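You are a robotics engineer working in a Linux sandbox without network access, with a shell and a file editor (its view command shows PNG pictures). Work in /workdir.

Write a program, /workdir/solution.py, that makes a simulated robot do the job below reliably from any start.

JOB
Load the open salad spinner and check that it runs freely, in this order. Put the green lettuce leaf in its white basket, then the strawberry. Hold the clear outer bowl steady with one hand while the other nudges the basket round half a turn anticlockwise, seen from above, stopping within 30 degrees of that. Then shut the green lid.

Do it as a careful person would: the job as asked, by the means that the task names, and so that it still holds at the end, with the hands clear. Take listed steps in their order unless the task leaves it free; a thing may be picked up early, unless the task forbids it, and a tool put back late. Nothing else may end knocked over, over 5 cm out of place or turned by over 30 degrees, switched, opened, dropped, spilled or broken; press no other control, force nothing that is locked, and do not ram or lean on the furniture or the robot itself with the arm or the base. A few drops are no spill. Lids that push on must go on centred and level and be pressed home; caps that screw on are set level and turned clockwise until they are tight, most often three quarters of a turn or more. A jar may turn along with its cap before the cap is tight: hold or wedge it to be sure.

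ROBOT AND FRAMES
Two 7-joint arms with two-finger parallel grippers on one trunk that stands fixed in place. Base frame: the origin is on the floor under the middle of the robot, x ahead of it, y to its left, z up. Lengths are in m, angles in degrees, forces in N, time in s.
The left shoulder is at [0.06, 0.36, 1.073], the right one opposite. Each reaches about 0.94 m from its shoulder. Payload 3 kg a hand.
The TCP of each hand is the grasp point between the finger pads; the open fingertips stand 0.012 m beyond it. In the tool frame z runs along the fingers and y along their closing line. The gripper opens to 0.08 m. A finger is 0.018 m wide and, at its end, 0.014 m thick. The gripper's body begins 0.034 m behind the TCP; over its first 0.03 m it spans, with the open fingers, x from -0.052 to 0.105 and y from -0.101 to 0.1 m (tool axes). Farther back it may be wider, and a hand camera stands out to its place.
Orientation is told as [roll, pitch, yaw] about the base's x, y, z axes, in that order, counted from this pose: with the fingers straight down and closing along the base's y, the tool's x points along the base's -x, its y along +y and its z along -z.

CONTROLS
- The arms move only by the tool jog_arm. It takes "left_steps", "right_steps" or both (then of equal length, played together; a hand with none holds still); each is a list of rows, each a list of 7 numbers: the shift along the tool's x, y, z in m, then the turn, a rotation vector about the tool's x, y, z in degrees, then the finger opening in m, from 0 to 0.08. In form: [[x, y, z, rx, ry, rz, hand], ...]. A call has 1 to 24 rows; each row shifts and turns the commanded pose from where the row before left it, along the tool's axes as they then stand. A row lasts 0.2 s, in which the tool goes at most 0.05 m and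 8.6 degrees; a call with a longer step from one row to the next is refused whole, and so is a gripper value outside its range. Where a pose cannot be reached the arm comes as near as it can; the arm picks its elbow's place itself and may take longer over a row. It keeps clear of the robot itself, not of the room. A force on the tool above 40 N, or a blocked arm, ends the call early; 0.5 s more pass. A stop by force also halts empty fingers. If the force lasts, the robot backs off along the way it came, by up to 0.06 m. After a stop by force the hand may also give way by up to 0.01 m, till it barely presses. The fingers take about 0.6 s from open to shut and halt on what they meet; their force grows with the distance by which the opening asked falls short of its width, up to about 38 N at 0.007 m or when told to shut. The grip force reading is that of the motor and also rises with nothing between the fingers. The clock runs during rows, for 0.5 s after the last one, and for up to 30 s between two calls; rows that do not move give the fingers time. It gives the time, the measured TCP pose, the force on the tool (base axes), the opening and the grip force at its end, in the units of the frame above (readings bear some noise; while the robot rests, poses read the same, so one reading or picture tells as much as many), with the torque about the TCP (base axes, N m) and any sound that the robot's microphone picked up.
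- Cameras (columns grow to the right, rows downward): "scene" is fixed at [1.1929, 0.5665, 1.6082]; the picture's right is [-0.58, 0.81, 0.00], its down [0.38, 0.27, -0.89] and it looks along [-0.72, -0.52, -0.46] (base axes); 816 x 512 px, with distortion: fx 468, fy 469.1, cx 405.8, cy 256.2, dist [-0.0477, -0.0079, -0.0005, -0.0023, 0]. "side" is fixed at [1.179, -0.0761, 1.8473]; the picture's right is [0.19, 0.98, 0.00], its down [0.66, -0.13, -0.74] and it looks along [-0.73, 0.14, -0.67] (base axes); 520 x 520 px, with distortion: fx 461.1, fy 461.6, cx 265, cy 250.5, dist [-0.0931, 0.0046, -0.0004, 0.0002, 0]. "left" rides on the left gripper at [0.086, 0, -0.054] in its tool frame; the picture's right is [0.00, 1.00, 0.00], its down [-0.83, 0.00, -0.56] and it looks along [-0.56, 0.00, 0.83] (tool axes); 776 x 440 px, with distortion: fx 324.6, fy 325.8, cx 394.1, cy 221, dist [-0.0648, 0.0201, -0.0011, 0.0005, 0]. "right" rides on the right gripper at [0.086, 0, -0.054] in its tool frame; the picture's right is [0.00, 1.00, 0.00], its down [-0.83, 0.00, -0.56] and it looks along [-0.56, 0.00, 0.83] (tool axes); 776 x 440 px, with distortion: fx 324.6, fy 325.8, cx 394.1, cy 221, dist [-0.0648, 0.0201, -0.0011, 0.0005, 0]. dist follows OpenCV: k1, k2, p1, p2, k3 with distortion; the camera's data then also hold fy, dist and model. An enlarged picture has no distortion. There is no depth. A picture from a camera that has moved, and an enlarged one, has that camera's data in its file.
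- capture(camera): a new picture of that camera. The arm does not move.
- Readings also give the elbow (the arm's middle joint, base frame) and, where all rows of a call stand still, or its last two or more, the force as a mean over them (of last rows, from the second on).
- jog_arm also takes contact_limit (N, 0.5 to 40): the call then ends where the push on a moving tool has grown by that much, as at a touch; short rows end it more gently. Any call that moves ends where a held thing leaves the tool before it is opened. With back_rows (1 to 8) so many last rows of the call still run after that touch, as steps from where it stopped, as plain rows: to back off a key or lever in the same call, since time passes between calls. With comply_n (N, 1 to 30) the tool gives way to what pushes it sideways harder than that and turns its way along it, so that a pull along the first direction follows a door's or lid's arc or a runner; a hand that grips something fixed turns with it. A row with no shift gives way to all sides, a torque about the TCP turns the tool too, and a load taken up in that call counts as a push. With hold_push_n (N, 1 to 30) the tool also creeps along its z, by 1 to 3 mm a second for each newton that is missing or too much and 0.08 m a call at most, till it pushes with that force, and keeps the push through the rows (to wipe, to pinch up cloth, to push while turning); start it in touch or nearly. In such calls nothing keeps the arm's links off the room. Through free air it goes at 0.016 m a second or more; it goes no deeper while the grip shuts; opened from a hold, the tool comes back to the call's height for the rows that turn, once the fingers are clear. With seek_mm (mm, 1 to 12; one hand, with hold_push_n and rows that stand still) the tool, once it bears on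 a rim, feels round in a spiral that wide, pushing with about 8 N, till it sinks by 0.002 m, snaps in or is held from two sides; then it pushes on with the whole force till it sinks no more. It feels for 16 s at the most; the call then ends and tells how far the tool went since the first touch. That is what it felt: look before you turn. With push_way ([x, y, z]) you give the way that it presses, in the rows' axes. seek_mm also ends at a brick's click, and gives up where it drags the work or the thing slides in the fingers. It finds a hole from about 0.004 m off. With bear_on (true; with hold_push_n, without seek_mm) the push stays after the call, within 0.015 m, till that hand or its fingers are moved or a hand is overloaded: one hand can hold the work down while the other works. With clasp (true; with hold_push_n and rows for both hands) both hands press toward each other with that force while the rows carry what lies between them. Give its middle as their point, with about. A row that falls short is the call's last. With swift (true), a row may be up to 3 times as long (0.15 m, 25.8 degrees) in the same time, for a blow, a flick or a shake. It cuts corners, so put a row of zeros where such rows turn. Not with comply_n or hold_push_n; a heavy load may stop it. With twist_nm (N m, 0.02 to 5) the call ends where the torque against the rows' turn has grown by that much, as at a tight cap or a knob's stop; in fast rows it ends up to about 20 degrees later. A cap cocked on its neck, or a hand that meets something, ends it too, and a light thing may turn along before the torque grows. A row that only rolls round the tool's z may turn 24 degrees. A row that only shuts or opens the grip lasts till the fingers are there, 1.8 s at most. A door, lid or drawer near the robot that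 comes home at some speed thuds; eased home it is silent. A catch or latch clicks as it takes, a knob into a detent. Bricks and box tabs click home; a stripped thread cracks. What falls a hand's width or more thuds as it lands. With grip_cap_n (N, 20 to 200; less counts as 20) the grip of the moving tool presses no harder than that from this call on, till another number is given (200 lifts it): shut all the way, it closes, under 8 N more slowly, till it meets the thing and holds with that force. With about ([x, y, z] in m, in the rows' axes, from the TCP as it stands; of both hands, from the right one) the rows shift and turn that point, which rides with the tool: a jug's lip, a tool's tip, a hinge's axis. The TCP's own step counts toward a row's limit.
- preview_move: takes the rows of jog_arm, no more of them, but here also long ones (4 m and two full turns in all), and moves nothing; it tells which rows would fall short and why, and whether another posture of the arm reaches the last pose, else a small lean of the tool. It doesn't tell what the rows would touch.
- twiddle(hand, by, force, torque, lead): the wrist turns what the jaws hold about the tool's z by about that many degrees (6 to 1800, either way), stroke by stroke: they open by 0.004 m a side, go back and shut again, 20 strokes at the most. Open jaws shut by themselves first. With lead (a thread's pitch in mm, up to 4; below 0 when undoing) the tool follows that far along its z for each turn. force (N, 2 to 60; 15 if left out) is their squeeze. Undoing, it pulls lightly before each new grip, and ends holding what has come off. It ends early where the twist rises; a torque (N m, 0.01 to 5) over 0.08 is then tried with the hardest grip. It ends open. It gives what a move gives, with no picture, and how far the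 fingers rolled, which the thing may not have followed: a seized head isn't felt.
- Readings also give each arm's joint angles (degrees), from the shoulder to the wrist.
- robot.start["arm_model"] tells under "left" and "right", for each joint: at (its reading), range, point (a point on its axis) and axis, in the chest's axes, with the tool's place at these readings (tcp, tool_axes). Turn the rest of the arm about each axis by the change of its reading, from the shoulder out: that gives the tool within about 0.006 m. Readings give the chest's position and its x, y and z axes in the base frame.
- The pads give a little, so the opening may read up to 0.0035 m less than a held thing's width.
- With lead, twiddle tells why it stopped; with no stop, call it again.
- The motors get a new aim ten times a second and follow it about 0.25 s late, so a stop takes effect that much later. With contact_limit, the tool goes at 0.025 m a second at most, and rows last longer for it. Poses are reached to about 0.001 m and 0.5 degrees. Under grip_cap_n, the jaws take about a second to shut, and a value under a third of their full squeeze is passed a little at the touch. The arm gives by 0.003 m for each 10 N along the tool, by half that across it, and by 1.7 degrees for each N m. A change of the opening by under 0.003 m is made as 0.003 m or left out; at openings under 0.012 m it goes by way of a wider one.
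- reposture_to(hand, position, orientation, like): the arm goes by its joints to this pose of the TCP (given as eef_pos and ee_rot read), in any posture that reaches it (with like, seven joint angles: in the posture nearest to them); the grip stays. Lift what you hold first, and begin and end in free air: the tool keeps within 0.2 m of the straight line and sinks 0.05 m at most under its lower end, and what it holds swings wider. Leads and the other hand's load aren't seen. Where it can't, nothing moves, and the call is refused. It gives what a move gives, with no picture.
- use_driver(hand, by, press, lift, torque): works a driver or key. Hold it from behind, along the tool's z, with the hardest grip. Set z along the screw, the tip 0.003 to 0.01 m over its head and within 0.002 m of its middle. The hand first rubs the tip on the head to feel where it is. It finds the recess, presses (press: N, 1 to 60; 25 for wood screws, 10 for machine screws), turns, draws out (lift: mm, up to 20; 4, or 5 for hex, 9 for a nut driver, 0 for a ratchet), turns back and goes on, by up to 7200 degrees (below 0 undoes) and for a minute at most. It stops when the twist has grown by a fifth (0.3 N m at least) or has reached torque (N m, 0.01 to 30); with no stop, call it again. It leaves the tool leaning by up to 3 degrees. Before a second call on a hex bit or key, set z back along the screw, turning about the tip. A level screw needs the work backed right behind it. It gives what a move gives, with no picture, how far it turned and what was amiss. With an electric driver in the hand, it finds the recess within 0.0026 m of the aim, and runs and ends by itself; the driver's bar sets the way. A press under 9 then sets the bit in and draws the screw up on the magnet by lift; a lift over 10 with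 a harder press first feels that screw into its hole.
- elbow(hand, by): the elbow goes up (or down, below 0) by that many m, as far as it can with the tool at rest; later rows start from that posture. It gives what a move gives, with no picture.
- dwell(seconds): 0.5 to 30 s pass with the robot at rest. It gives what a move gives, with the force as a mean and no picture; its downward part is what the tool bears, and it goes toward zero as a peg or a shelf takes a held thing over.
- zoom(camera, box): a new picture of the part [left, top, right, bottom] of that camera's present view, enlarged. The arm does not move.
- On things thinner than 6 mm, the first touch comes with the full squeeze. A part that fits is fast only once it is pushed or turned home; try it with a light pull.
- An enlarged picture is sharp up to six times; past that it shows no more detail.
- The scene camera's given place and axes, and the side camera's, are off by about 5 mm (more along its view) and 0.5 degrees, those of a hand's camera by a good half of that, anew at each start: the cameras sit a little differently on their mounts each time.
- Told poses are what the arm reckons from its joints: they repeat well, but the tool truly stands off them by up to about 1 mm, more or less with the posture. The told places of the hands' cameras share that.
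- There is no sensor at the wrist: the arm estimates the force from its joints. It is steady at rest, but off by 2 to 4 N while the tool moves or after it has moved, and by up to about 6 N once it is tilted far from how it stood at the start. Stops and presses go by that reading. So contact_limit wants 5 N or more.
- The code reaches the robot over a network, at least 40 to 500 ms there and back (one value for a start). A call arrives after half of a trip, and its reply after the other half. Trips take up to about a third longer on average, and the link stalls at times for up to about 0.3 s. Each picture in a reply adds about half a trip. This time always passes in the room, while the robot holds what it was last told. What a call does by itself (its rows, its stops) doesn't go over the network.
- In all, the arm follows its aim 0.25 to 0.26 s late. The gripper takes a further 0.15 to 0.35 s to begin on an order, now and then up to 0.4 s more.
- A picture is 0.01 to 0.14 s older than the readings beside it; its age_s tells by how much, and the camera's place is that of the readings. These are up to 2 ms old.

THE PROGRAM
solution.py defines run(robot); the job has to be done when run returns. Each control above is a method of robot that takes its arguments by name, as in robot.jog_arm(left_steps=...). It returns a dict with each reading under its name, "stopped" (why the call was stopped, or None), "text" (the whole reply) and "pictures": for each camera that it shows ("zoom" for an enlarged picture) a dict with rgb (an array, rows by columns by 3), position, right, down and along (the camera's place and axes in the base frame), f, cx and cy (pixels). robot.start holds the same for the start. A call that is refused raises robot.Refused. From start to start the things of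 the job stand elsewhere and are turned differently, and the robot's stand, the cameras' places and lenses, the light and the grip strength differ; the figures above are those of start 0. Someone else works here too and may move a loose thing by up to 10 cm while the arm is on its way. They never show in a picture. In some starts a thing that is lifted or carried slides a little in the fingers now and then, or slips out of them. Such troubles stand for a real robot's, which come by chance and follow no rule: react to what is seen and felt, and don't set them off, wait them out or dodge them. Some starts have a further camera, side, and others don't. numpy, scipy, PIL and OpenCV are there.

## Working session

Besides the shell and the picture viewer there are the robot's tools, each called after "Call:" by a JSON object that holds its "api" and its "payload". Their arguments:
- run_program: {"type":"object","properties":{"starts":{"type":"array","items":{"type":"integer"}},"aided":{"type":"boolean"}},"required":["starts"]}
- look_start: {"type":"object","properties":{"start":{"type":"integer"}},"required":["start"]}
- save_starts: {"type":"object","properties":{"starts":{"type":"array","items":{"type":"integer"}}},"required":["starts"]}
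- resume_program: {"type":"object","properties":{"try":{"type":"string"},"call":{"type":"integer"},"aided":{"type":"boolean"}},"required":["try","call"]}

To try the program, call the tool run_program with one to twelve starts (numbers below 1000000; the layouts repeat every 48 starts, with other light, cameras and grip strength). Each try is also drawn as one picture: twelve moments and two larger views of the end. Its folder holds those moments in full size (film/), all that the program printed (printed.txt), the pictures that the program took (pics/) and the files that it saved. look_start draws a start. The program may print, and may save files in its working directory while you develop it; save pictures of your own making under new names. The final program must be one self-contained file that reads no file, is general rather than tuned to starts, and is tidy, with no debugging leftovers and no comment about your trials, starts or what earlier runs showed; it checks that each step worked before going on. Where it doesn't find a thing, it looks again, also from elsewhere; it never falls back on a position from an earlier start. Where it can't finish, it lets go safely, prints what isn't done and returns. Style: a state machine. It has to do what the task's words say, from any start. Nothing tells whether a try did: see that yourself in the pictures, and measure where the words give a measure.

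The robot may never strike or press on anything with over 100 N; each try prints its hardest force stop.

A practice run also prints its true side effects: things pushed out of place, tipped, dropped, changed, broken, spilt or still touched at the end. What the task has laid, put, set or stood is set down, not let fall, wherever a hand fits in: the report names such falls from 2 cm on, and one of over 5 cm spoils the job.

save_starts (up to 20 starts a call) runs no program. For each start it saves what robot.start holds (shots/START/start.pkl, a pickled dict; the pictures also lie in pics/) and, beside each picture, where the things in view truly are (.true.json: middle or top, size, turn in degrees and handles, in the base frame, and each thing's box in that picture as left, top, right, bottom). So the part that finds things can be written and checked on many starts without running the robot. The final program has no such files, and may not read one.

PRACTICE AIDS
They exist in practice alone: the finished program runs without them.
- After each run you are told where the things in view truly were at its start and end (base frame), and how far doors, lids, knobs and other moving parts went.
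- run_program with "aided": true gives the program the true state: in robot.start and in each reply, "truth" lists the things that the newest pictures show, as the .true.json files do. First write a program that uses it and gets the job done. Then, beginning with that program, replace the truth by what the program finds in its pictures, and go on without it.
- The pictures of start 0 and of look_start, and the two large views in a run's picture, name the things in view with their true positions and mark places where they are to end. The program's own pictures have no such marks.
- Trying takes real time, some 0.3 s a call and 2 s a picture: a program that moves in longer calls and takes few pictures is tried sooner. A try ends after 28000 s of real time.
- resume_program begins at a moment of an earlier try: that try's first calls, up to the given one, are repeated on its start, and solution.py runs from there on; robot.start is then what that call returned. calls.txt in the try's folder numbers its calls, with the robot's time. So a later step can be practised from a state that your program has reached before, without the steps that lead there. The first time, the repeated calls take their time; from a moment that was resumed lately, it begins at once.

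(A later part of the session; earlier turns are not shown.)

```bash
cd /workdir; ls; wc -l src/*.py solution.py; cat src/f_job.py
```

```text
build.py
data.py
devlib.py
ed1.py
ed2.py
ed3.py
ed4.py
ed5.py
exp.py
exp2.py
exp3.py
exp4.py
exp5.py
exp6.py
geo.py
grips.sh
mkexp.py
pics
runs
shots
show.sh
show_truth.py
solution.py
src
start0
sub.py
t1.py
t10.py
t11.py
t12.py
t13.py
t14.py
t15.py
t16.py
t17.py
t18.py
t19.py
t2.py
t20.py
t21.py
t22.py
t3.py
t30.py
t31.py
t32.py
t33.py
t34.py
t35.py
t36.py
t37.py
t38.py
t39.py
t4.py
t40.py
t41.py
t42.py
t43.py
t44.py
t45.py
t46.py
t47.py
t48.py
t5.py
t50.py
t51.py
t52.py
t53.py
t54.py
t55.py
t56.py
t57.py
t58.py
t59.py
t6.py
t7.py
t8.py
t9.py
tmp
   167 src/a_base.py
   313 src/b_vision.py
   328 src/c_arm.py
   130 src/d_moves.py
   122 src/e_rig.py
   505 src/f_job.py
    42 src/z_dev.py
  1546 solution.py
  3153 total


# ---------------------------------------------------------------- the job

OTHER = {"left": "right", "right": "left"}
TOUCH = 6.0                           # N: what stops a guarded move
DRAG = 12.0                           # N: what stops a nudge that has caught on something
GENTLE = 1.2                          # N: a grip that holds the food, well short of denting it
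FAINT = 0.8                           # N: the least grip force that tells of something between the fingers
LEEWAY = 0.05                         # how far a hand that takes food may at first reach past what is known to be free
LEEWAY_STEP = 0.005
PATIENCE = 20                         # how often a state may be entered, for each food and after them
LOOKOUTS = [(hand, outward) for outward in (0, -30, 35) for hand in HANDS]
SURROUNDINGS = np.array([(0, 0.25, 0), (0, -0.25, 0), (0, 0.45, 0), (0, -0.45, 0), (-0.2, 0, 0), (0.2, 0, 0)])


class Job:
    """A state machine: each state does one step, checks it, and gives the next state."""

    def __init__(self, robot):
        self.rig = Rig(robot)
        self.rng = np.random.default_rng(0)
        self.views = self.rig.first_views
        self.spinner = None
        self.lying = {}               # where each food was last seen on the counter
        self.clear_spots = []         # places on the counter that are known to be free of other things
        self.grasp = None             # the plan by which the food in hand was taken
        self.load = ()                # spheres round that food (tool frame)
        self.holder = None            # the hand on the bowl's rim
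        self.next_plan = None         # what one state has planned for the next
        self.way_out = {}             # for each hand that is among things, the poses that lead out
        self.loaded = []              # the food that has been seen in the basket
        self.set_down = set()         # the food that a hand has let go of there, as opposed to fallen in
        self.contents = self.contents_at_first = None
        self.turned = 0.0
        self.leeway = LEEWAY          # shrinks after a bump, and grows with each attempt that fails

    def run(self):
        state, visits = self.survey, Counter()
        while state:
            visits[state, self.food] += 1
            if visits[state, self.food] > PATIENCE:
                state = self.give_up
            dev_state(self, state)  # dev
            try:
                state = state()
            except (Trouble, self.rig.robot.Refused) as trouble:
                print(f"{state.__name__}: {trouble}")
                state = None if state == self.give_up else self.recover
        undone = [f"putting the {food.name} in the basket" for food in (LEAF, BERRY) if food not in self.loaded]
        undone += [f"setting the {food.name} down (it fell in)" for food in self.loaded if food not in self.set_down]
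        undone += ["turning the basket"] * self.needs_turn + ["shutting the lid"] * (not self.lid_shut)
        print("Not done: " + ", ".join(undone) + "." if undone else "The job is done.")
        dev_end(self)  # dev

    @property
    def food(self):
        """The food whose turn it is."""
        return next((food for food in (LEAF, BERRY) if food not in self.loaded), None)

    @property
    def needs_turn(self):
        return bool(abs(self.turned - np.pi) > rad(15))

    @property
    def lid_shut(self):
        return self.spinner is not None and self.spinner.lid < rad(20)

    # ------------------------------------------------------------ moving

    def world(self, hand, other_postures=None, without=None):
        other = self.rig.arms[OTHER[hand]]
        outline = other.outline(self.rig.posture(other.hand) if other_postures is None else other_postures)
        lying = [ball for food, seen in self.lying.items() if food is not without for ball in food.balls(seen)]
        return World(self.rig.arms[hand], outline, self.spinner, lying, self.clear_spots)

    def plan(self, hand, move, beside=None, present=None, without=None):
        """The best plan for a move, with the other arm at rest or in the postures beside."""
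        world = self.world(hand, resting(self.rig.arms[OTHER[hand]]) if beside is None else beside, without)
        plan = search(world, move, self.rig.posture(hand) if present is None else present, self.rng)
        dev_plan(plan, move)  # dev
        return plan

    def adapt(self, plan, move, tolerance, without=None):
        """A plan like this one that suits the move as it now is, and the posture that the arm has taken."""
        world, present = self.world(plan.hand, without=without), self.rig.posture(plan.hand)
        same = assess(world, move, plan.numbers[None], present[None], present, 8)[0]
        if same.fault > plan.fault + tolerance:
            same = min(same, refine(world, move, [same], present, self.rng, spread=0.03), key=lambda plan: plan.rank)
        if not same.usable or same.cost > plan.cost + 1:
            same = min(same, search(world, move, present, self.rng), key=lambda plan: plan.rank)
        dev_plan(same, move)  # dev
        return same

    def travel(self, hand, goal):
        """Take an arm through free air to a posture."""
        arm, start = self.rig.arms[hand], self.rig.posture(hand)
        if effort(goal - start) < 0.02:
            return
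        load = self.load if self.carries(hand) else ()
        chain = route(self.world(hand), start, goal, self.rng, self.rig.opening[hand], load)
        if chain is None:
            raise Trouble(f"no clear way for the {hand} arm")
        for a, b in zip(chain, chain[1:]):
            stops = np.linspace(a, b, int(effort(b - a) / 0.8) + 2)
            for before, after in zip(stops, stops[1:]):
                if norm(arm.outline(self.rig.posture(hand)) - arm.outline(before)).max() > 0.05:
                    raise Trouble(f"the {hand} arm took another posture")
                self.rig.swing(hand, after)
                self.check_load()

    def park(self, hand):
        self.travel(hand, resting(self.rig.arms[hand]))

    def begin(self, plan, make_move, look, without=None):
        """Go to a plan's start and look from there, till what is seen no longer changes it much.  Gives the plan."""
        for tolerance in (0.001, 0.001, 0.002, 0.004):
            if not plan.usable:
                raise Trouble(f"the {plan.hand} hand has no room for it")
            self.travel(plan.hand, plan.postures[0])
            look(plan.hand)
            plan = self.adapt(plan, make_move(), tolerance, without)
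            if plan.usable and effort(plan.postures[0] - self.rig.posture(plan.hand)) < 0.1:
                return plan
        raise Trouble("the plan does not settle")

    def enter(self, plan, first, last, short=0.0):
        """Go along a part of a plan, noting the way back.  A touch may stop the hand that much short of its end."""
        positions, rots = plan.positions[:last + 1], plan.rots[:last + 1]
        why = self.rig.jog(plan.hand, positions[first:], rots[first:], contact_limit=TOUCH)
        left = norm(positions - self.rig.told[plan.hand][0])
        passed = max(np.argmin(left), 1)
        self.way_out[plan.hand] = positions[passed - 1::-1], rots[passed - 1::-1]
        if why and left[-1] > short:
            stray = self.world(plan.hand).stray(*self.rig.arms[plan.hand].spheres(self.rig.posture(plan.hand), HULL))
            self.leeway = max(stray - 0.035, 0.0)
            raise Trouble(why)

    def withdraw(self, hand):
        """Back a hand out along the way it came."""
        if hand in self.way_out:
            positions, rots = self.way_out.pop(hand)
            why = self.rig.jog(hand, positions, rots, step=0.015)
            if why and SLIP in why:
                reached = np.argmin(norm(positions - self.rig.told[hand][0]))
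                why = self.rig.jog(hand, positions[reached:], rots[reached:], contact_limit=TOUCH)
            if why:
                raise Trouble(why)

    def let_go(self, hand):
        self.rig.grip(hand, self.rig.gap(hand) + 0.012)
        if self.carries(hand):
            self.grasp = None
        self.withdraw(hand)

    def carries(self, hand):
        return self.grasp is not None and self.grasp.hand == hand

    def squeeze(self, hand, food, load):
        """Close on soft food till a light touch holds it: each try backs off, and ends a millimetre narrower."""
        aim = min(food.width + np.abs(load[:, 1]).max() + 0.002, self.rig.opening[hand] - 3 * JAW_STEP - 0.0005)
        for _ in range(60):
            self.rig.grip(hand, aim + 2 * JAW_STEP)
            while (before := self.rig.gap(hand)) > aim + JAW_STEP - 0.0005:
                if self.rig.narrow(hand) > GENTLE or before - self.rig.gap(hand) < JAW_STEP - 0.0007:
                    return
            aim = self.rig.gap(hand) - 0.001
            if aim < 0.8 * food.width:
                break
        raise Trouble(f"the {food.name} is not between the fingers")

    def still_carries(self):
        """Whether the food is in hand: by touch, or else by sight."""
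        hand = self.grasp.hand
        if self.rig.read(hand, "grasp_force") < FAINT:
            if not between_fingers(self.rig.view(hand), self.food, *self.rig.pose(hand)):
                self.grasp = None
        return self.grasp is not None

    def check_load(self):
        if self.grasp and not self.still_carries():
            raise Trouble(f"the {self.food.name} has slipped out")

    def check_pinch(self, *_):
        if not 0.001 < self.rig.gap(self.holder) < 0.008:
            raise Trouble("the bowl is not held")

    # ------------------------------------------------------------ looking

    def look_at(self, target, distances, slant):
        """A picture of a place, from whichever hand can get one."""
        for hand in sorted(HANDS, key=lambda hand: norm(self.rig.pose(hand)[0] - target)):
            plan = self.plan(hand, looking(target, self.spinner, distances, slant))
            if plan.rank < 8:
                self.park(OTHER[hand])
                self.travel(hand, plan.postures[0])
                return self.rig.view(hand)
        return None

    def set_spinner(self, spinner):
        if spinner is None:
            raise Trouble("the spinner is not where it was")
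        self.spinner = spinner
        dev_spinner(spinner)  # dev

    def check_ring(self, hand):
        self.set_spinner(centre_on_ring(self.rig.view(hand), self.spinner))

    def check_bowl(self, hand):
        """See that the spinner is still there.  A view from beside its rim places it less well than one from above."""
        self.set_spinner(centre_on_ring(self.rig.view(hand), self.spinner) and self.spinner)

    def check_tab(self, hand):
        """Set the lid's place right from a close picture.  Failing that, see from afar that it is still there."""
        seen = face_by_lid(self.rig.view(hand), self.spinner)
        if seen or not any(face_by_lid(view, self.spinner) for view in self.rig.fixed_views()):
            self.set_spinner(seen)

    def check_food(self, hand):
        """Set the food's place right from a close picture."""
        food, before = self.food, self.lying[self.food]
        seen = [s for s in sightings(self.rig.view(hand), food, self.spinner)
                if norm(s.position - before.position) < 0.15]
        if not seen:
            raise Trouble(f"the {food.name} is not where it was")
        seen = max(seen, key=lambda s: s.weight)
        turned = wrap(2 * (seen.axis - before.axis)) / 2
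        self.note(food, replace(seen, axis=before.axis + turned * (abs(turned) > 0.4 * food.askew)))

    def note(self, food, seen):
        before = self.lying.get(food)
        if before and not seen.axis_known and norm(seen.position - before.position) < 0.01:
            seen = replace(seen, axis=before.axis, axis_known=before.axis_known)
        self.lying[food] = seen
        self.clear_spots.append(seen.position)
        dev_food(food, seen)  # dev

    # ------------------------------------------------------------ states

    def survey(self):
        """Find the spinner, and the food as far as it shows."""
        known = self.spinner
        for hand, outward in [(None, None)] + LOOKOUTS:
            if hand:
                self.park(OTHER[hand])
                self.travel(hand, resting(self.rig.arms[hand], outward))
                self.views.append(self.rig.view(hand))
            spinner, score = find_spinner(self.views, known)
            dev_print("    spinner score %.2f" % score)  # dev
            if known and spinner.is_like(known):
                self.set_spinner(known)
                break
            if score > 0.5 or self.spinner is None:
                self.set_spinner(spinner)
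            if score > 1.4:
                break
        else:
            self.spinner = known or self.spinner
            raise Trouble("the spinner is nowhere to be seen")
        self.lying = {}
        for food in (LEAF, BERRY):
            if food not in self.loaded and not (self.grasp and food is self.food):
                seen = find_food(self.views, food, self.spinner)
                if seen and seen.eyes > 1:
                    self.note(food, seen)
        return self.choose()

    def choose(self):
        """The state for the first step that is still to do."""
        if self.lid_shut:
            return self.give_up if self.food or self.needs_turn else self.retire
        if self.grasp:
            return self.place
        if self.food:
            return self.pick if self.food in self.lying else self.seek
        if not self.contents:
            return self.inspect
        return self.hold if self.needs_turn else self.shut

    def seek(self):
        """Look for the food from above: in the basket, where it seems to lie, and all round the spinner."""
        food, views = self.food, []
        self.inspect()
        if self.food is not food:
            return self.choose()
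        hint = find_food(self.views, food, self.spinner)
        spots = sorted(self.spinner.centre + COUNTER_Z * Z + SURROUNDINGS, key=self.spinner.to_lid)
        for target in ([hint.position] if hint else []) + spots:
            views += filter(None, [self.look_at(target, (0.4, 0.55), rad(35))])
            seen = find_food(views, food, self.spinner)
            if seen and seen.weight > 0.5:
                self.note(food, seen)
                return self.pick
        raise Trouble(f"the {food.name} is nowhere to be seen")

    def grasping(self):
        return grasping(self.food, self.lying[self.food], self.leeway)

    def as_held(self, grasp):
        """Spheres round the food that a grasp takes, in the tool frame."""
        balls = self.food.balls(self.lying[self.food])
        return np.c_[(balls[:, :3] - grasp.positions[-1]) @ grasp.rots[-1], balls[:, 3]]

    def placing(self, load):
        taken = [self.contents.length_of(food) for food in self.loaded if self.contents.holds(food)]
        return placing(self.food, load, self.spinner, taken)

    def pick(self):
        """Take the food with the hand that can best take it and put it in."""
        food, options = self.food, []
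        for hand in sorted(HANDS, key=lambda hand: norm(self.rig.arms[hand].shoulder - self.lying[food].position)):
            grasp = self.plan(hand, self.grasping(), without=food)
            if grasp.usable:
                place = self.plan(hand, self.placing(self.as_held(grasp)), present=grasp.postures[0], without=food)
                options.append((grasp, place))
                if sum(plan.rank for plan in options[-1]) < 6:
                    break
        if not options:
            print(f"pick: the {food.name} seems out of reach")
            self.leeway += LEEWAY_STEP
            return self.seek
        grasp, place = min(options, key=lambda pair: 2 * pair[0].rank + pair[1].rank)
        hand = grasp.hand
        self.park(OTHER[hand])
        self.rig.grip(hand, self.grasping().opening)
        grasp = self.begin(grasp, self.grasping, self.check_food, food)
        aim = self.lying[food]
        self.enter(grasp, 0, 3)
        self.check_food(hand)
        if food.has_moved(aim, self.lying[food]):
            raise Trouble(f"the {food.name} has been moved")
        self.enter(grasp, 4, 5, short=0.004)
        self.squeeze(hand, food, self.as_held(grasp))
        self.grasp, self.load, self.next_plan = grasp, self.as_held(grasp), place
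        del self.lying[food]
        self.withdraw(hand)
        self.check_load()
        return self.place

    def place(self):
        """Lower the food into the basket and let go of it there."""
        hand = self.grasp.hand
        plan, self.next_plan = self.next_plan or self.plan(hand, self.placing(self.load)), None
        plan = self.begin(plan, lambda: self.placing(self.load), self.check_ring)
        self.enter(plan, 0, 6, short=0.015)
        dev_view(self.rig, hand)  # dev
        self.set_down.add(self.food)
        self.let_go(hand)
        self.leeway = LEEWAY
        return self.inspect

    def inspect(self):
        """Look into the basket: what lies in it, and how far it has gone round."""
        view = self.look_at(self.spinner.centre + FLOOR_Z * Z, (0.28, 0.42), rad(22))
        self.set_spinner(view and centre_on_ring(view, self.spinner))
        self.set_spinner(face_by_lid(view, self.spinner) or self.spinner)
        self.contents = Contents(view, self.spinner)
        self.loaded = [food for food in (LEAF, BERRY) if food in self.loaded or self.contents.holds(food)]
        if not self.food:
            self.contents_at_first = self.contents_at_first or self.contents
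            self.turned = self.contents.turned_since(self.contents_at_first, self.turned)
        dev_contents(self, self.contents)  # dev
        return self.choose()

    def plan_both(self, holder):
        """Plans for one hand to hold the bowl and the other to nudge the basket, clear of each other."""
        hands, moves, samples = (holder, OTHER[holder]), (holding(self.spinner), nudging(self.spinner)), []
        for hand, move in zip(hands, moves):
            world = self.world(hand, resting(self.rig.arms[OTHER[hand]]))
            samples.append(sample(world, move, self.rig.posture(hand), self.rng)[:250])
        nudgers = np.array([self.rig.arms[hands[1]].outline(plan.postures[[2, 5]]) for plan in samples[1]])
        costs = np.array([plan.cost + 150 * plan.fault for plan in samples[1]])

        def together(hold):
            outline = self.rig.arms[holder].outline(hold.postures[-1])
            room = (to_spheres(nudgers[..., :3], outline) - nudgers[..., 3]).min(1)
            return hold.cost + 150 * hold.fault + (costs + 80 * (0.05 - room).clip(0)).min()

        nudge = self.plan(hands[1], moves[1], min(samples[0], key=together).postures[-1])
        return self.plan(holder, moves[0], nudge.postures[[0, 2, 5]]), nudge

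    def pairings(self):
        """Pairs of plans for holding and nudging: the likeliest, and then one for each place on the rim."""
        yield min(map(self.plan_both, HANDS), key=joint_rank)
        holds = [self.plan(hand, holding(self.spinner, FLAT * np.array([flat + 0.1, flat + 0.9])))
                 for hand in HANDS for flat in range(1, 11)]
        for hold in self.rng.permutation([hold for hold in holds if hold.fault < 0.001]):
            yield hold, self.plan(OTHER[hold.hand], nudging(self.spinner), hold.postures[-1])

    def hold(self):
        """Pinch the rim of the outer bowl."""
        options, self.contents = [], None
        for pair in self.pairings():
            options.append(pair)
            if all(plan.sound for plan in pair):
                break
        hold, nudge = min(options, key=joint_rank)
        self.holder, self.next_plan = hold.hand, nudge
        self.park(nudge.hand)
        self.rig.grip(hold.hand, holding(self.spinner).opening)
        hold = self.begin(hold, lambda: holding(self.spinner), self.check_bowl)
        self.enter(hold, 0, 3, short=0.002)
        self.rig.grip(hold.hand, 0.0)
        self.check_pinch()
        return self.nudge

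    def nudge(self):
        """Feel for the basket's ring, and take it round in short strokes by what is missing of half a turn."""
        hand = self.next_plan.hand
        self.rig.grip(hand, 0.0)
        plan = self.begin(self.next_plan, lambda: nudging(self.spinner), self.check_pinch)
        self.enter(plan, 0, 1)
        self.way_out[hand] = plan.positions[1::-1], plan.rots[1::-1]
        spot, rot = plan.positions[2], plan.rots[2]
        touched = self.rig.jog(hand, [spot - 0.008 * Z], [rot], step=0.002, contact_limit=5)
        height = self.rig.told[hand][0][2] - spot[2]
        if not touched or height > 0.004:
            raise Trouble("the basket's ring was not felt")
        self.rig.move(hand, [spot + 0.012 * Z], [rot])
        spot = spot + (min(height, 0.001) - 0.0012) * Z
        count = int(abs(np.pi - self.turned) / STROKE + 0.9)
        stroke = (np.pi - self.turned) / count
        swings = turn(Z, STROKE / 2 + stroke * np.linspace(-0.5, 0.5, 11))
        arc, rots = self.spinner.centre + swings @ (spot - self.spinner.centre), swings @ rot
        for _ in range(count):
            self.rig.move(hand, arc[[5, 0, 0, 0, 0]] + np.outer((0.012, 0.012, 0.003, 0, 0), Z), rots[[5, 0, 0, 0, 0]])
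            self.turned += stroke
            self.rig.move(hand, arc, rots, contact_limit=DRAG)
            self.rig.move(hand, arc[-1] + np.outer((0.003, 0.012), Z), rots[[-1, -1]])
            self.check_pinch()
        self.next_plan = None
        self.withdraw(hand)
        self.park(hand)
        self.let_go(self.holder)
        return self.inspect

    def shutting(self):
        return shutting(self.spinner, (0.0, rad(40)))

    def shut(self):
        """Lead the lid down by its tab, and ease it home."""
        plan = min((self.plan(hand, self.shutting()) for hand in HANDS), key=lambda plan: plan.rank)
        hand = plan.hand
        self.park(OTHER[hand])
        self.rig.grip(hand, self.shutting().opening)
        plan = self.begin(plan, self.shutting, self.check_tab)
        self.enter(plan, 0, 2)
        self.rig.grip(hand, TAB_WIDTH + 0.004)
        if self.rig.grip(hand, TAB_WIDTH - 0.002) < 2:
            raise Trouble("the lid's tab is not between the fingers")
        dev_view(self.rig, hand)  # dev
        if not self.rig.jog(hand, plan.positions[3:-2], plan.rots[3:-2], step=0.012):
            dev_view(self.rig, hand)  # dev
            self.rig.jog(hand, [plan.positions[-2] - 0.005 * Z], [plan.rots[-2]], step=0.003, contact_limit=TOUCH)
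        dev_view(self.rig, hand)  # dev
        position, rot = self.rig.told[hand]
        self.way_out[hand] = [position - 0.05 * rot[:, 2]], [rot]
        self.spinner = replace(self.spinner, lid=0.0)
        self.let_go(hand)
        return self.check_lid

    def check_lid(self):
        views = self.rig.fixed_views() + [self.rig.view(hand) for hand in HANDS]
        self.spinner = replace(self.spinner, lid=lid_angle(views, self.spinner))
        view = self.look_at(self.spinner.centre + HINGE_Z * Z, (0.3, 0.45), rad(45))
        self.spinner = replace(self.spinner, lid=lid_angle(views + [view] * bool(view), self.spinner))
        dev_print("    lid angle", np.degrees(self.spinner.lid))  # dev
        return self.choose()

    def retire(self):
        for hand in HANDS:
            self.park(hand)

    def free_hands(self):
        """Get the hands out of whatever they were doing.  Food that is held stays in hand."""
        self.next_plan = None
        for hand in reversed(list(self.way_out)):
            if self.carries(hand) and self.still_carries():
                self.withdraw(hand)
            else:
                self.let_go(hand)
        if self.grasp:
            self.still_carries()

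    def recover(self):
        """Free the hands and take stock again."""
        self.free_hands()
        self.leeway += LEEWAY_STEP
        if self.spinner.lid < rad(45):
            return self.check_lid
        self.views = self.rig.fixed_views() + [self.rig.view(hand) for hand in HANDS]
        return self.survey

    def give_up(self):
        """Put back what is in hand, and clear away."""
        self.free_hands()
        if self.grasp:
            self.travel(self.grasp.hand, self.grasp.postures[0])
            self.enter(self.grasp, 0, 5, short=0.03)
            self.let_go(self.grasp.hand)
        return self.retire()


def run(robot):
    Job(robot).run()
```

```bash
cd /workdir; cat src/a_base.py src/d_moves.py src/e_rig.py; cat tmp/probe.py; cat build.py
```

```text
"""Load a salad spinner, turn its basket half a turn while holding the bowl, and shut the lid.

The job is a state machine (class Job).  It rests on a model of the spinner that is fitted to the
pictures, and on a model of the arms with which every move is checked before it is made.
Lengths are in metres and angles in radians, unless a name or a comment says otherwise.
"""
from collections import Counter
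from dataclasses import dataclass, replace

import cv2
import numpy as np
from scipy.ndimage import map_coordinates
from scipy.sparse.csgraph import dijkstra
from scipy.spatial.distance import cdist
from scipy.spatial.transform import Rotation

HANDS = ("left", "right")
X, Y, Z = IDENTITY = np.eye(3)
FINGERS_DOWN = np.diag([-1.0, 1.0, -1.0])
rad = np.radians

# Heights in the base frame and sizes of the things.
COUNTER_Z = 0.900
FLOOR_Z = 0.916                       # the basket's floor
RING_R, RING_Z = 0.1045, 1.0133       # the middle of the basket's top ring
RING_TOP = 1.015
RIM_R, RIM_Z = 0.120, 1.020           # the middle of the bowl's wall, at its rim
WALL_LEAN, FLAT = rad(11.8), rad(30)  # the wall is made of twelve flats, with a corner at the hinge
HINGE_R, HINGE_Z = 0.135, 1.026
LID_R, LID_HALF, LID_OPEN = 0.125, 0.005, rad(105)
TAB_END, TAB_WIDTH = 0.283, 0.050     # the lid's tab: its end from the hinge, and its width
FINGERTIP, FINGER_HALF = 0.0115, 0.009


@dataclass(frozen=True)
class Food:
    name: str
    length: float
    width: float
    height: float
    reach: float                      # from where it is gripped to its far end
    askew: float                      # how far off square to its length it is still gripped well

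    def balls(self, seen):
        """Spheres (x, y, z, radius) that cover it where it was seen lying."""
        middle, end = seen.position + (self.height - self.width) / 2 * Z, self.reach - self.width / 2
        return beads((middle - end * heading(seen.axis), middle + end * heading(seen.axis), self.width / 2, 3))

    def has_moved(self, before, now):
        along, across, _ = np.abs((now.position - before.position) @ turn(Z, before.axis))
        swung = abs(now.axis - before.axis) * (self.reach - self.width / 2)
        return along > max(0.2 * self.length, 0.009) or across > 0.009 or swung > 0.01


LEAF = Food("lettuce leaf", 0.088, 0.043, 0.009, 0.055, rad(12))
LEAF_EDGE = 0.0075                    # how high its curled edges stand, which make its outline
BERRY = Food("strawberry", 0.034, 0.031, 0.029, 0.019, rad(22))
BERRY_PROFILE = np.array([(-0.019, 0.002), (-0.0095, 0.0115), (0.001, 0.015), (0.007, 0.0143), (0.013, 0.0105)])
BERRY_CROWN = 0.015                   # where its sepals sit on its axis; the profile gives radii along that axis


class Trouble(Exception):
    """A step did not work as planned."""


# ---------------------------------------------------------------- geometry

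def norm(v):
    return np.sqrt(np.einsum("...i,...i->...", v, v))


def unit(v):
    return v / (norm(v)[..., None] + 1e-12)


def wrap(angle):
    return (angle + np.pi) % (2 * np.pi) - np.pi


def heading(angle):
    """The level unit vector at this angle from the base's x."""
    return np.stack([np.cos(angle), np.sin(angle), np.zeros_like(angle)], -1)


def turn(axis, angle):
    """Rotation matrices about one unit axis."""
    x, y, z = axis
    k, angle = np.array([[0, -z, y], [z, 0, -x], [-y, x, 0]]), np.asarray(angle)[..., None, None]
    return IDENTITY + np.sin(angle) * k + (1 - np.cos(angle)) * (k @ k)


def apply(rot, v):
    return np.einsum("...ij,...j->...i", rot, v)


def grid(*axes):
    return np.stack(np.meshgrid(*axes, indexing="ij"), -1).reshape(-1, len(axes))


def to_segment(points, a, b):
    a, way = np.asarray(a), np.subtract(b, a)
    along = np.clip((points - a) @ way / (way @ way), 0, 1)
    return norm(points - a - along[..., None] * way)


def to_box(*excess):
    """Signed distance to a box, from how far a point lies outside it along each axis."""
    outside = np.sqrt(sum(np.maximum(e, 0) ** 2 for e in excess))
    return outside + np.minimum(np.maximum.reduce(excess), 0)


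def beads(*strings):
    """Spheres (x, y, z, radius) set along lines, each given as (from, to, radius, count)."""
    return np.vstack([np.c_[np.linspace(a, b, count), np.full(count, r)] for a, b, r, count in strings])


def lid_frame(centre, facing, angle):
    """Hinge point, and the axes from hinge to tab, along the hinge and out of the lid's top."""
    out, angle = heading(facing), np.asarray(angle)[..., None]
    hinge = centre + HINGE_R * out + HINGE_Z * Z
    radial = np.sin(angle) * Z - np.cos(angle) * out
    return hinge, radial, np.cross(out, Z), np.cos(angle) * Z + np.sin(angle) * out


@dataclass(frozen=True)
class Spinner:
    centre: np.ndarray                # the basket's axis, at z = 0
    facing: float                     # the direction from there to the hinge
    lid: float = LID_OPEN

    def frame(self, angle=None):
        return lid_frame(self.centre, self.facing, self.lid if angle is None else angle)

    def is_like(self, other):
        return (norm(self.centre - other.centre) < 0.012 and abs(wrap(self.facing - other.facing)) < rad(4)
                and abs(self.lid - other.lid) < rad(4))

    def to_bowl(self, points):
        d = points - self.centre
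        section = np.stack([np.hypot(d[..., 0], d[..., 1]), d[..., 2]], -1)
        outer = to_segment(section, (0.098, COUNTER_Z), (RIM_R + 0.001, RIM_Z - 0.003))
        inner = to_segment(section, (0.083, FLOOR_Z), (RING_R, RING_TOP - 0.003))
        return np.minimum(outer, inner) - 0.004

    def to_lid(self, points, angle=None):
        """Distance to the lid with its hinge, tab and crank."""
        hinge, *axes = self.frame(angle)
        r, s, n = (np.einsum("...i,...i->...", points - hinge, axis) for axis in axes)
        s, from_middle = np.abs(s), np.hypot(r - HINGE_R, s)
        return np.minimum.reduce([
            to_box(from_middle - LID_R, np.abs(n) - LID_HALF - 0.001),
            to_box(np.abs(r - HINGE_R) - (TAB_END - HINGE_R), s - TAB_WIDTH / 2, np.abs(n) - LID_HALF),
            to_box(np.hypot(r, n) - 0.018, s - 0.033),
            to_box(np.abs(r - 0.11) - 0.048, s - 0.022, np.abs(n - 0.017) - 0.016),
            to_box(np.hypot(r - 0.075, s) - 0.018, np.abs(n - 0.05) - 0.05)])

    def outlines(self):
        """Point sets whose hulls cover the opaque green parts, with some room to spare."""
        hinge, *axes = self.frame()
        a = np.linspace(0, 2 * np.pi, 24)
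        disc = np.c_[HINGE_R + (LID_R + 0.008) * np.cos(a), (LID_R + 0.008) * np.sin(a), 0 * a]
        parts = (np.r_[disc + 0.012 * Z, disc - 0.012 * Z],
                 grid((0.25, TAB_END + 0.012), (-0.036, 0.036), (-0.014, 0.014)),
                 grid((-0.034, 0.02), (-0.042, 0.042), (-0.024, 0.024)))
        return [hinge + part @ np.array(axes) for part in parts]




# ---------------------------------------------------------------- the moves

CAMERA_PLACE = np.array([0.086, 0, -0.0545])
CAMERA_LEAN = rad(34.2)               # of a hand camera's view from the tool's z
ALL_ROUND = (-3.6, 3.6)
STROKE = rad(30)
TAB_GRIP, TAB_RISE = 0.275, 0.003     # where the fingers take the tab: from the hinge, and toward the lid's top


def posed(yaw, pitch=0.0, roll=0.0):
    """Fingers down, then leant about their closing line (pitch) and across it (roll), then turned."""
    return turn(Z, yaw) @ turn(Y, pitch) @ turn(X, roll) @ FINGERS_DOWN


def lowest_corner(rot, width):
    """How far fingertips that span this width reach below the TCP."""
    return np.abs(rot[..., 2, :]) @ (FINGER_HALF, width / 2, FINGERTIP)


def looking(target, spinner, distances, slant):
    """Aim the hand's camera at a target, with a clear line of sight."""
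    def path(bearing, tilt, yaw, distance):
        rot = turn(Z, bearing) @ turn(Y, tilt) @ posed(yaw - bearing, CAMERA_LEAN)
        back = apply(turn(Z, bearing) @ turn(Y, tilt), Z)
        sight = target + distance[:, None, None] * np.linspace(0.2, 1, 14)[:, None] * back[:, None]
        blocked = (0.04 - spinner.to_lid(sight).min(1)).clip(0)
        position = sight[:, -1] - rot @ CAMERA_PLACE
        return position[:, None], rot[:, None], 1.5 * (tilt / slant) ** 2 + 150 * blocked + 3 * (1 + rot[:, 2, 2])
    return Move(path, [ALL_ROUND, (0, slant), ALL_ROUND, distances], 0.08)


def grasping(food, seen, leeway):
    """Come down on food that lies on the counter, with the fingers to either side of its length.

    A grip far off square tends to squeeze the food out, so it is allowed only once much leeway has not helped.
    """
    opening, limit = min(food.length + 0.025, 0.08), rad(45) + 10 * max(leeway - 0.08, 0)

    def path(yaw, pitch, roll, shift, *detour):
        off = seen.axis_known * wrap(2 * yaw) / 2
        rot = posed(seen.axis + yaw - off + off.clip(-limit, limit), pitch, roll)
        position = seen.position + shift[:, None] * heading(seen.axis) - 0.005 * rot[..., 2]
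        position[:, 2] = np.maximum(position[:, 2], COUNTER_Z + 0.0015 + lowest_corner(rot, opening + 0.028))
        leg = apply(rot, np.stack(detour, -1) - 0.075 * Z)
        leg[:, 2] = leg[:, 2].clip(0)
        hover = -0.035 * rot[..., 2]
        hover[:, 2] = hover[:, 2].clip(food.height + 0.008)
        positions = (position[:, None] + np.array([1, 0.66, 0.33, 0, 0, 0])[:, None] * leg[:, None]
                     + np.array([1, 1, 1, 1, 0.5, 0])[:, None] * hover[:, None])
        cost = ((pitch / lean) ** 2 + (roll / rad(12)) ** 2 + (shift / 0.002) ** 2 + (off / food.askew) ** 2
                + (norm(np.stack(detour, -1)) / 0.06) ** 2)
        return positions, np.repeat(rot[:, None], 6, 1), cost
    lean, roll, shift = (rad(28), 0.0, 0.008) if food is LEAF else (rad(45), rad(12), 0.0)
    bounds = [ALL_ROUND, (-rad(70), rad(70)), (-roll, roll), (-shift, shift), (-0.05, 0.06), (-0.07, 0.07), (0, 0.05)]
    return Move(path, bounds, opening, touches="counter", leeway=leeway)


def placing(food, load, spinner, taken=()):
    """Reach as deep into the basket as the hand fits, near its middle and beside what lies there."""
    length = unit(load[-1, :3] - load[0, :3])

    def path(yaw, pitch, roll, along, across, height):
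        rot = posed(yaw, pitch, roll)
        position = spinner.centre + apply(turn(Z, yaw), np.stack([along, across + 0.096 * roll, height], -1))
        drop = (position + 0.006 * rot[..., 2]) * (1, 1, 0)
        off = norm(drop - spinner.centre)
        cost = 90 * (height - 0.955).clip(0) + 200 * (off - (0.04 if food is LEAF else 0.028)).clip(0)
        if food is LEAF:
            cost = cost + 40 * (0.028 - off).clip(0) + (rot[:, 2] @ length / 0.65) ** 4
        for a, b in taken:
            cost = cost + 40 * (0.04 - to_segment(drop, a, b)).clip(0)
        lift = np.linspace(1, 0, 7)[:, None] ** 1.5 * (RIM_Z + 0.035 + food.reach - height)[:, None, None] * Z
        return position[:, None] + lift, np.repeat(rot[:, None], 7, 1), cost
    bounds = [ALL_ROUND, (-rad(48), rad(48)), (-rad(30), rad(30)), (-0.055, 0.055), (-0.025, 0.025), (0.95, 1.035)]
    return Move(path, bounds, food.width + 0.012, load)


def holding(spinner, asides=ALL_ROUND):
    """Pinch the bowl's rim square on one of its flats, so that it is not twisted, and above the basket's ring."""
    def path(aside, flip, pitch):
        bearing = spinner.facing + FLAT * (aside // FLAT + 0.5)
        rot = turn(Z, bearing) @ turn(Y, WALL_LEAN) @ posed(np.where(flip > 0, np.pi / 2, -np.pi / 2), pitch)
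        above = lowest_corner(rot, 0.0)[:, None] - 0.006
        position = spinner.centre + (RIM_R + np.tan(WALL_LEAN) * above) * heading(bearing) + (RIM_Z + above) * Z
        positions = position[:, None] - np.array([[0.07], [0.045], [0.02], [0]]) * rot[:, None, :, 2]
        return positions, np.repeat(rot[:, None], 4, 1), (pitch / rad(20)) ** 2
    return Move(path, [asides, (-1, 1), (-rad(35), rad(35))], 0.018, touches="bowl")


def nudging(spinner):
    """Rest the shut fingertips on the basket's ring and take it along, anticlockwise."""
    def path(bearing, yaw, lean, sway):
        bearings = bearing[:, None] + STROKE * np.array([-0.5, -0.5, -0.5, -0.17, 0.17, 0.5, 0.5])
        local = turn(Y, lean) @ turn(X, sway) @ posed(yaw)
        tip = FINGERTIP * local[..., 2]
        width = np.abs(local[:, 0, :2]) @ (FINGER_HALF, 0.014)
        offset = (RING_R - (width - 0.006).clip(0) / 2)[:, None] * X - tip
        offset[:, 2] = RING_TOP + lowest_corner(local, 0.028)
        positions = spinner.centre + apply(turn(Z, bearings), offset[:, None])
        positions[..., 2] += (0.06, 0.015, 0, 0, 0, 0, 0.015)
        return positions, turn(Z, bearings) @ local[:, None], (lean / rad(12)) ** 2 + (sway / rad(25)) ** 2
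    return Move(path, [ALL_ROUND, ALL_ROUND, (-rad(20), rad(20)), (-rad(40), rad(40))], 0.0, touches="bowl")


def shutting(spinner, ends):
    """Take the lid's tab by its side edges and lead it down; the pads swivel on it as the hand's angle changes."""
    share = np.r_[0, 0, np.linspace(0, 1, 10), 1]
    backed = np.r_[0.06, 0.03, np.zeros(10), 0.05][:, None]

    def lid(end, *_):
        return spinner.lid + share * (end - spinner.lid)[:, None]

    def path(end, flip, first, middle, last, roll):
        hinge, radial, lateral, top = spinner.frame(lid(end))
        swivel = first[:, None] + share * (last - first)[:, None] + 4 * share * (1 - share) * middle[:, None]
        back = np.cos(swivel)[..., None] * top + np.sin(swivel)[..., None] * radial
        closing = np.where(flip > 0, 1, -1)[:, None, None] * lateral + 0 * back
        rots = np.stack([np.cross(back, closing), closing, -back], -1) @ turn(X, roll)[:, None]
        cost = (10 * (end - ends[0]) + 1.0 * (end > ends[0] + 0.01) + 0.3 * np.abs(np.diff(swivel)).sum(1)
                + 50 * (np.abs(swivel - rad(90)).max(1) - rad(125)).clip(0) + (roll / rad(8)) ** 2)
        return hinge + TAB_GRIP * radial + TAB_RISE * top - backed * rots[..., 2], rots, cost
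    bounds = [ends, (-1, 1), (-rad(35), rad(215)), (-rad(45), rad(45)), (-rad(35), rad(215)), (-rad(12), rad(12))]
    return Move(path, bounds, TAB_WIDTH + 0.02, touches="lid", lid=lid)


def resting(arm, outward=55):
    """A high posture, turned by so many degrees to the arm's own side."""
    return rad([arm.senses[0] * arm.side * outward, -25, 0, 82, 0, 122, 0])


# ---------------------------------------------------------------- the robot

JAW_STEP = 0.003                      # the fingers make no smaller steps
SLIP = "held thing left"              # in the reason for a stop; it also comes where a light grip only slackens


def degrees_between(rot, other):
    """The turn from one rotation to another, as a rotation vector in the first one's axes."""
    return Rotation.from_matrix(rot.T @ other).as_rotvec(degrees=True)


class Rig:
    """The robot, with its newest readings and what its hands were last told."""

    def __init__(self, robot):
        self.robot, self.readings = robot, robot.start
        pictures = robot.start["pictures"]
        self.arms = {hand: Arm(hand, robot.start) for hand in HANDS}
        self.told = {hand: self.pose(hand) for hand in HANDS}
        self.opening = {hand: min(self.gap(hand), 0.08) for hand in HANDS}
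        self.mounts = {hand: mount_error(pictures[hand], *self.pose(hand)) for hand in HANDS}
        self.fixed_cameras = [camera for camera in pictures if camera not in HANDS]
        self.first_views = [self.view_of(camera, picture) for camera, picture in pictures.items()]

    def read(self, hand, name):
        return np.array(self.readings[f"{hand}_{name}"], float)[()]

    def pose(self, hand):
        rot = Rotation.from_euler("xyz", self.read(hand, "ee_rot"), degrees=True).as_matrix()
        return self.read(hand, "eef_pos"), rot @ FINGERS_DOWN

    def gap(self, hand):
        return self.read(hand, "finger_gap")

    def posture(self, hand):
        return rad(self.read(hand, "joint angles"))

    def view_of(self, camera, picture):
        if camera in HANDS:
            return View(picture, self.pose(camera)[1] @ self.mounts[camera])
        return View(picture, fixed=True)

    def view(self, camera):
        reply = self.robot.capture(camera=camera)
        dev_truth(reply)  # dev
        return self.view_of(camera, reply["pictures"][camera])

    def fixed_views(self):
        return [self.view(camera) for camera in self.fixed_cameras]

    def call(self, hand, goal, control, /, **arguments):
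        """Run a control that takes a hand to a pose.  Gives why it did not get there, or None."""
        self.readings = getattr(self.robot, control)(**arguments)
        position, rot = self.pose(hand)
        off = norm(position - goal[0]) + 0.0017 * norm(degrees_between(rot, goal[1]))
        why = self.readings["stopped"] or (f"the {hand} hand fell short" if off > 0.012 else None)
        self.told[hand] = (position, rot) if why else goal
        dev_call(self, hand, control, goal, arguments)  # dev
        return why

    def jog(self, hand, positions, rots, step=0.025, **options):
        """Take a hand along straight lines through these poses.  Gives why it stopped, or None."""
        here, facing = self.told[hand]
        rows = []
        for position, rot in zip(positions, rots):
            count = int(max(norm(position - here) / step, norm(degrees_between(facing, rot)) / 5)) + 1
            for left in range(count, 0, -1):
                shift = ((position - here) @ facing / left).round(4)
                swing = (degrees_between(facing, rot) / left).round(1)
                here, facing = here + facing @ shift, facing @ Rotation.from_rotvec(swing, degrees=True).as_matrix()
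                rows.append(([*shift.tolist(), *swing.tolist(), self.opening[hand]], (here, facing)))
        for first in range(0, len(rows), 24):
            steps, poses = zip(*rows[first:first + 24])
            why = self.call(hand, poses[-1], "jog_arm", **{f"{hand}_steps": list(steps)}, **options)
            if why:
                return why
        return None

    def move(self, hand, positions, rots, **options):
        """As jog, where nothing should stop the hand."""
        why = self.jog(hand, positions, rots, **options)
        if why:
            raise Trouble(why)

    def grip(self, hand, opening):
        """Set the fingers' opening, with the grip capped as low as it goes.  Gives the grip force."""
        self.opening[hand] = float(np.clip(opening, 0, 0.08))
        rows = [[0.0] * 6 + [self.opening[hand]]] * 3
        self.call(hand, self.told[hand], "jog_arm", grip_cap_n=20, **{f"{hand}_steps": rows})
        return self.read(hand, "grasp_force")

    def narrow(self, hand):
        """Close the fingers by their smallest step, which a slightly smaller order is rounded up to.

        Gives the grip force: where there is any, as a mean of several readings.
        """
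        forces = [self.grip(hand, self.gap(hand) - JAW_STEP + 0.0004)]
        while 0.4 < np.mean(forces) < 2.5 and len(forces) < 5:
            self.readings = self.robot.dwell(seconds=0.5)
            forces.append(self.read(hand, "grasp_force"))
        dev_print("        forces", *forces) if len(forces) > 1 else 0  # dev
        return np.mean(forces)

    def swing(self, hand, q, retries=3):
        """Take an arm to a nearby posture by a straight joint move: in halves if refused, and on after a slip."""
        position, rot = self.arms[hand].pose(q)
        orientation = Rotation.from_matrix(rot @ FINGERS_DOWN).as_euler("xyz", degrees=True)
        try:
            why = self.call(hand, (position, rot), "reposture_to", hand=hand, position=position.tolist(),
                            orientation=orientation.tolist(), like=np.degrees(q).tolist())
        except self.robot.Refused:
            dev_print("    REFUSED swing")  # dev
            if not retries:
                raise
            self.swing(hand, (self.posture(hand) + q) / 2, retries - 1)
            return self.swing(hand, q, retries - 1)
        if why and SLIP in why and retries:
            self.swing(hand, q, retries - 1)
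        elif why:
            raise Trouble(why)
def run(robot):
    print("\n".join(l for l in robot.start["text"].splitlines() if not l.startswith(("left", "chest"))))
    robot.capture(camera="right")
import sys,glob,re
dev='final' not in sys.argv
fs=sorted(glob.glob('/workdir/src/*.py'))
s=''.join(open(f).read() for f in fs if dev or not f.endswith('z_dev.py'))
if not dev: s=''.join(l for l in s.splitlines(True) if not l.rstrip().endswith('# dev'))
open('/workdir/solution.py','w').write(s); compile(s,'s','exec'); print(len(s.splitlines()),'lines')
```

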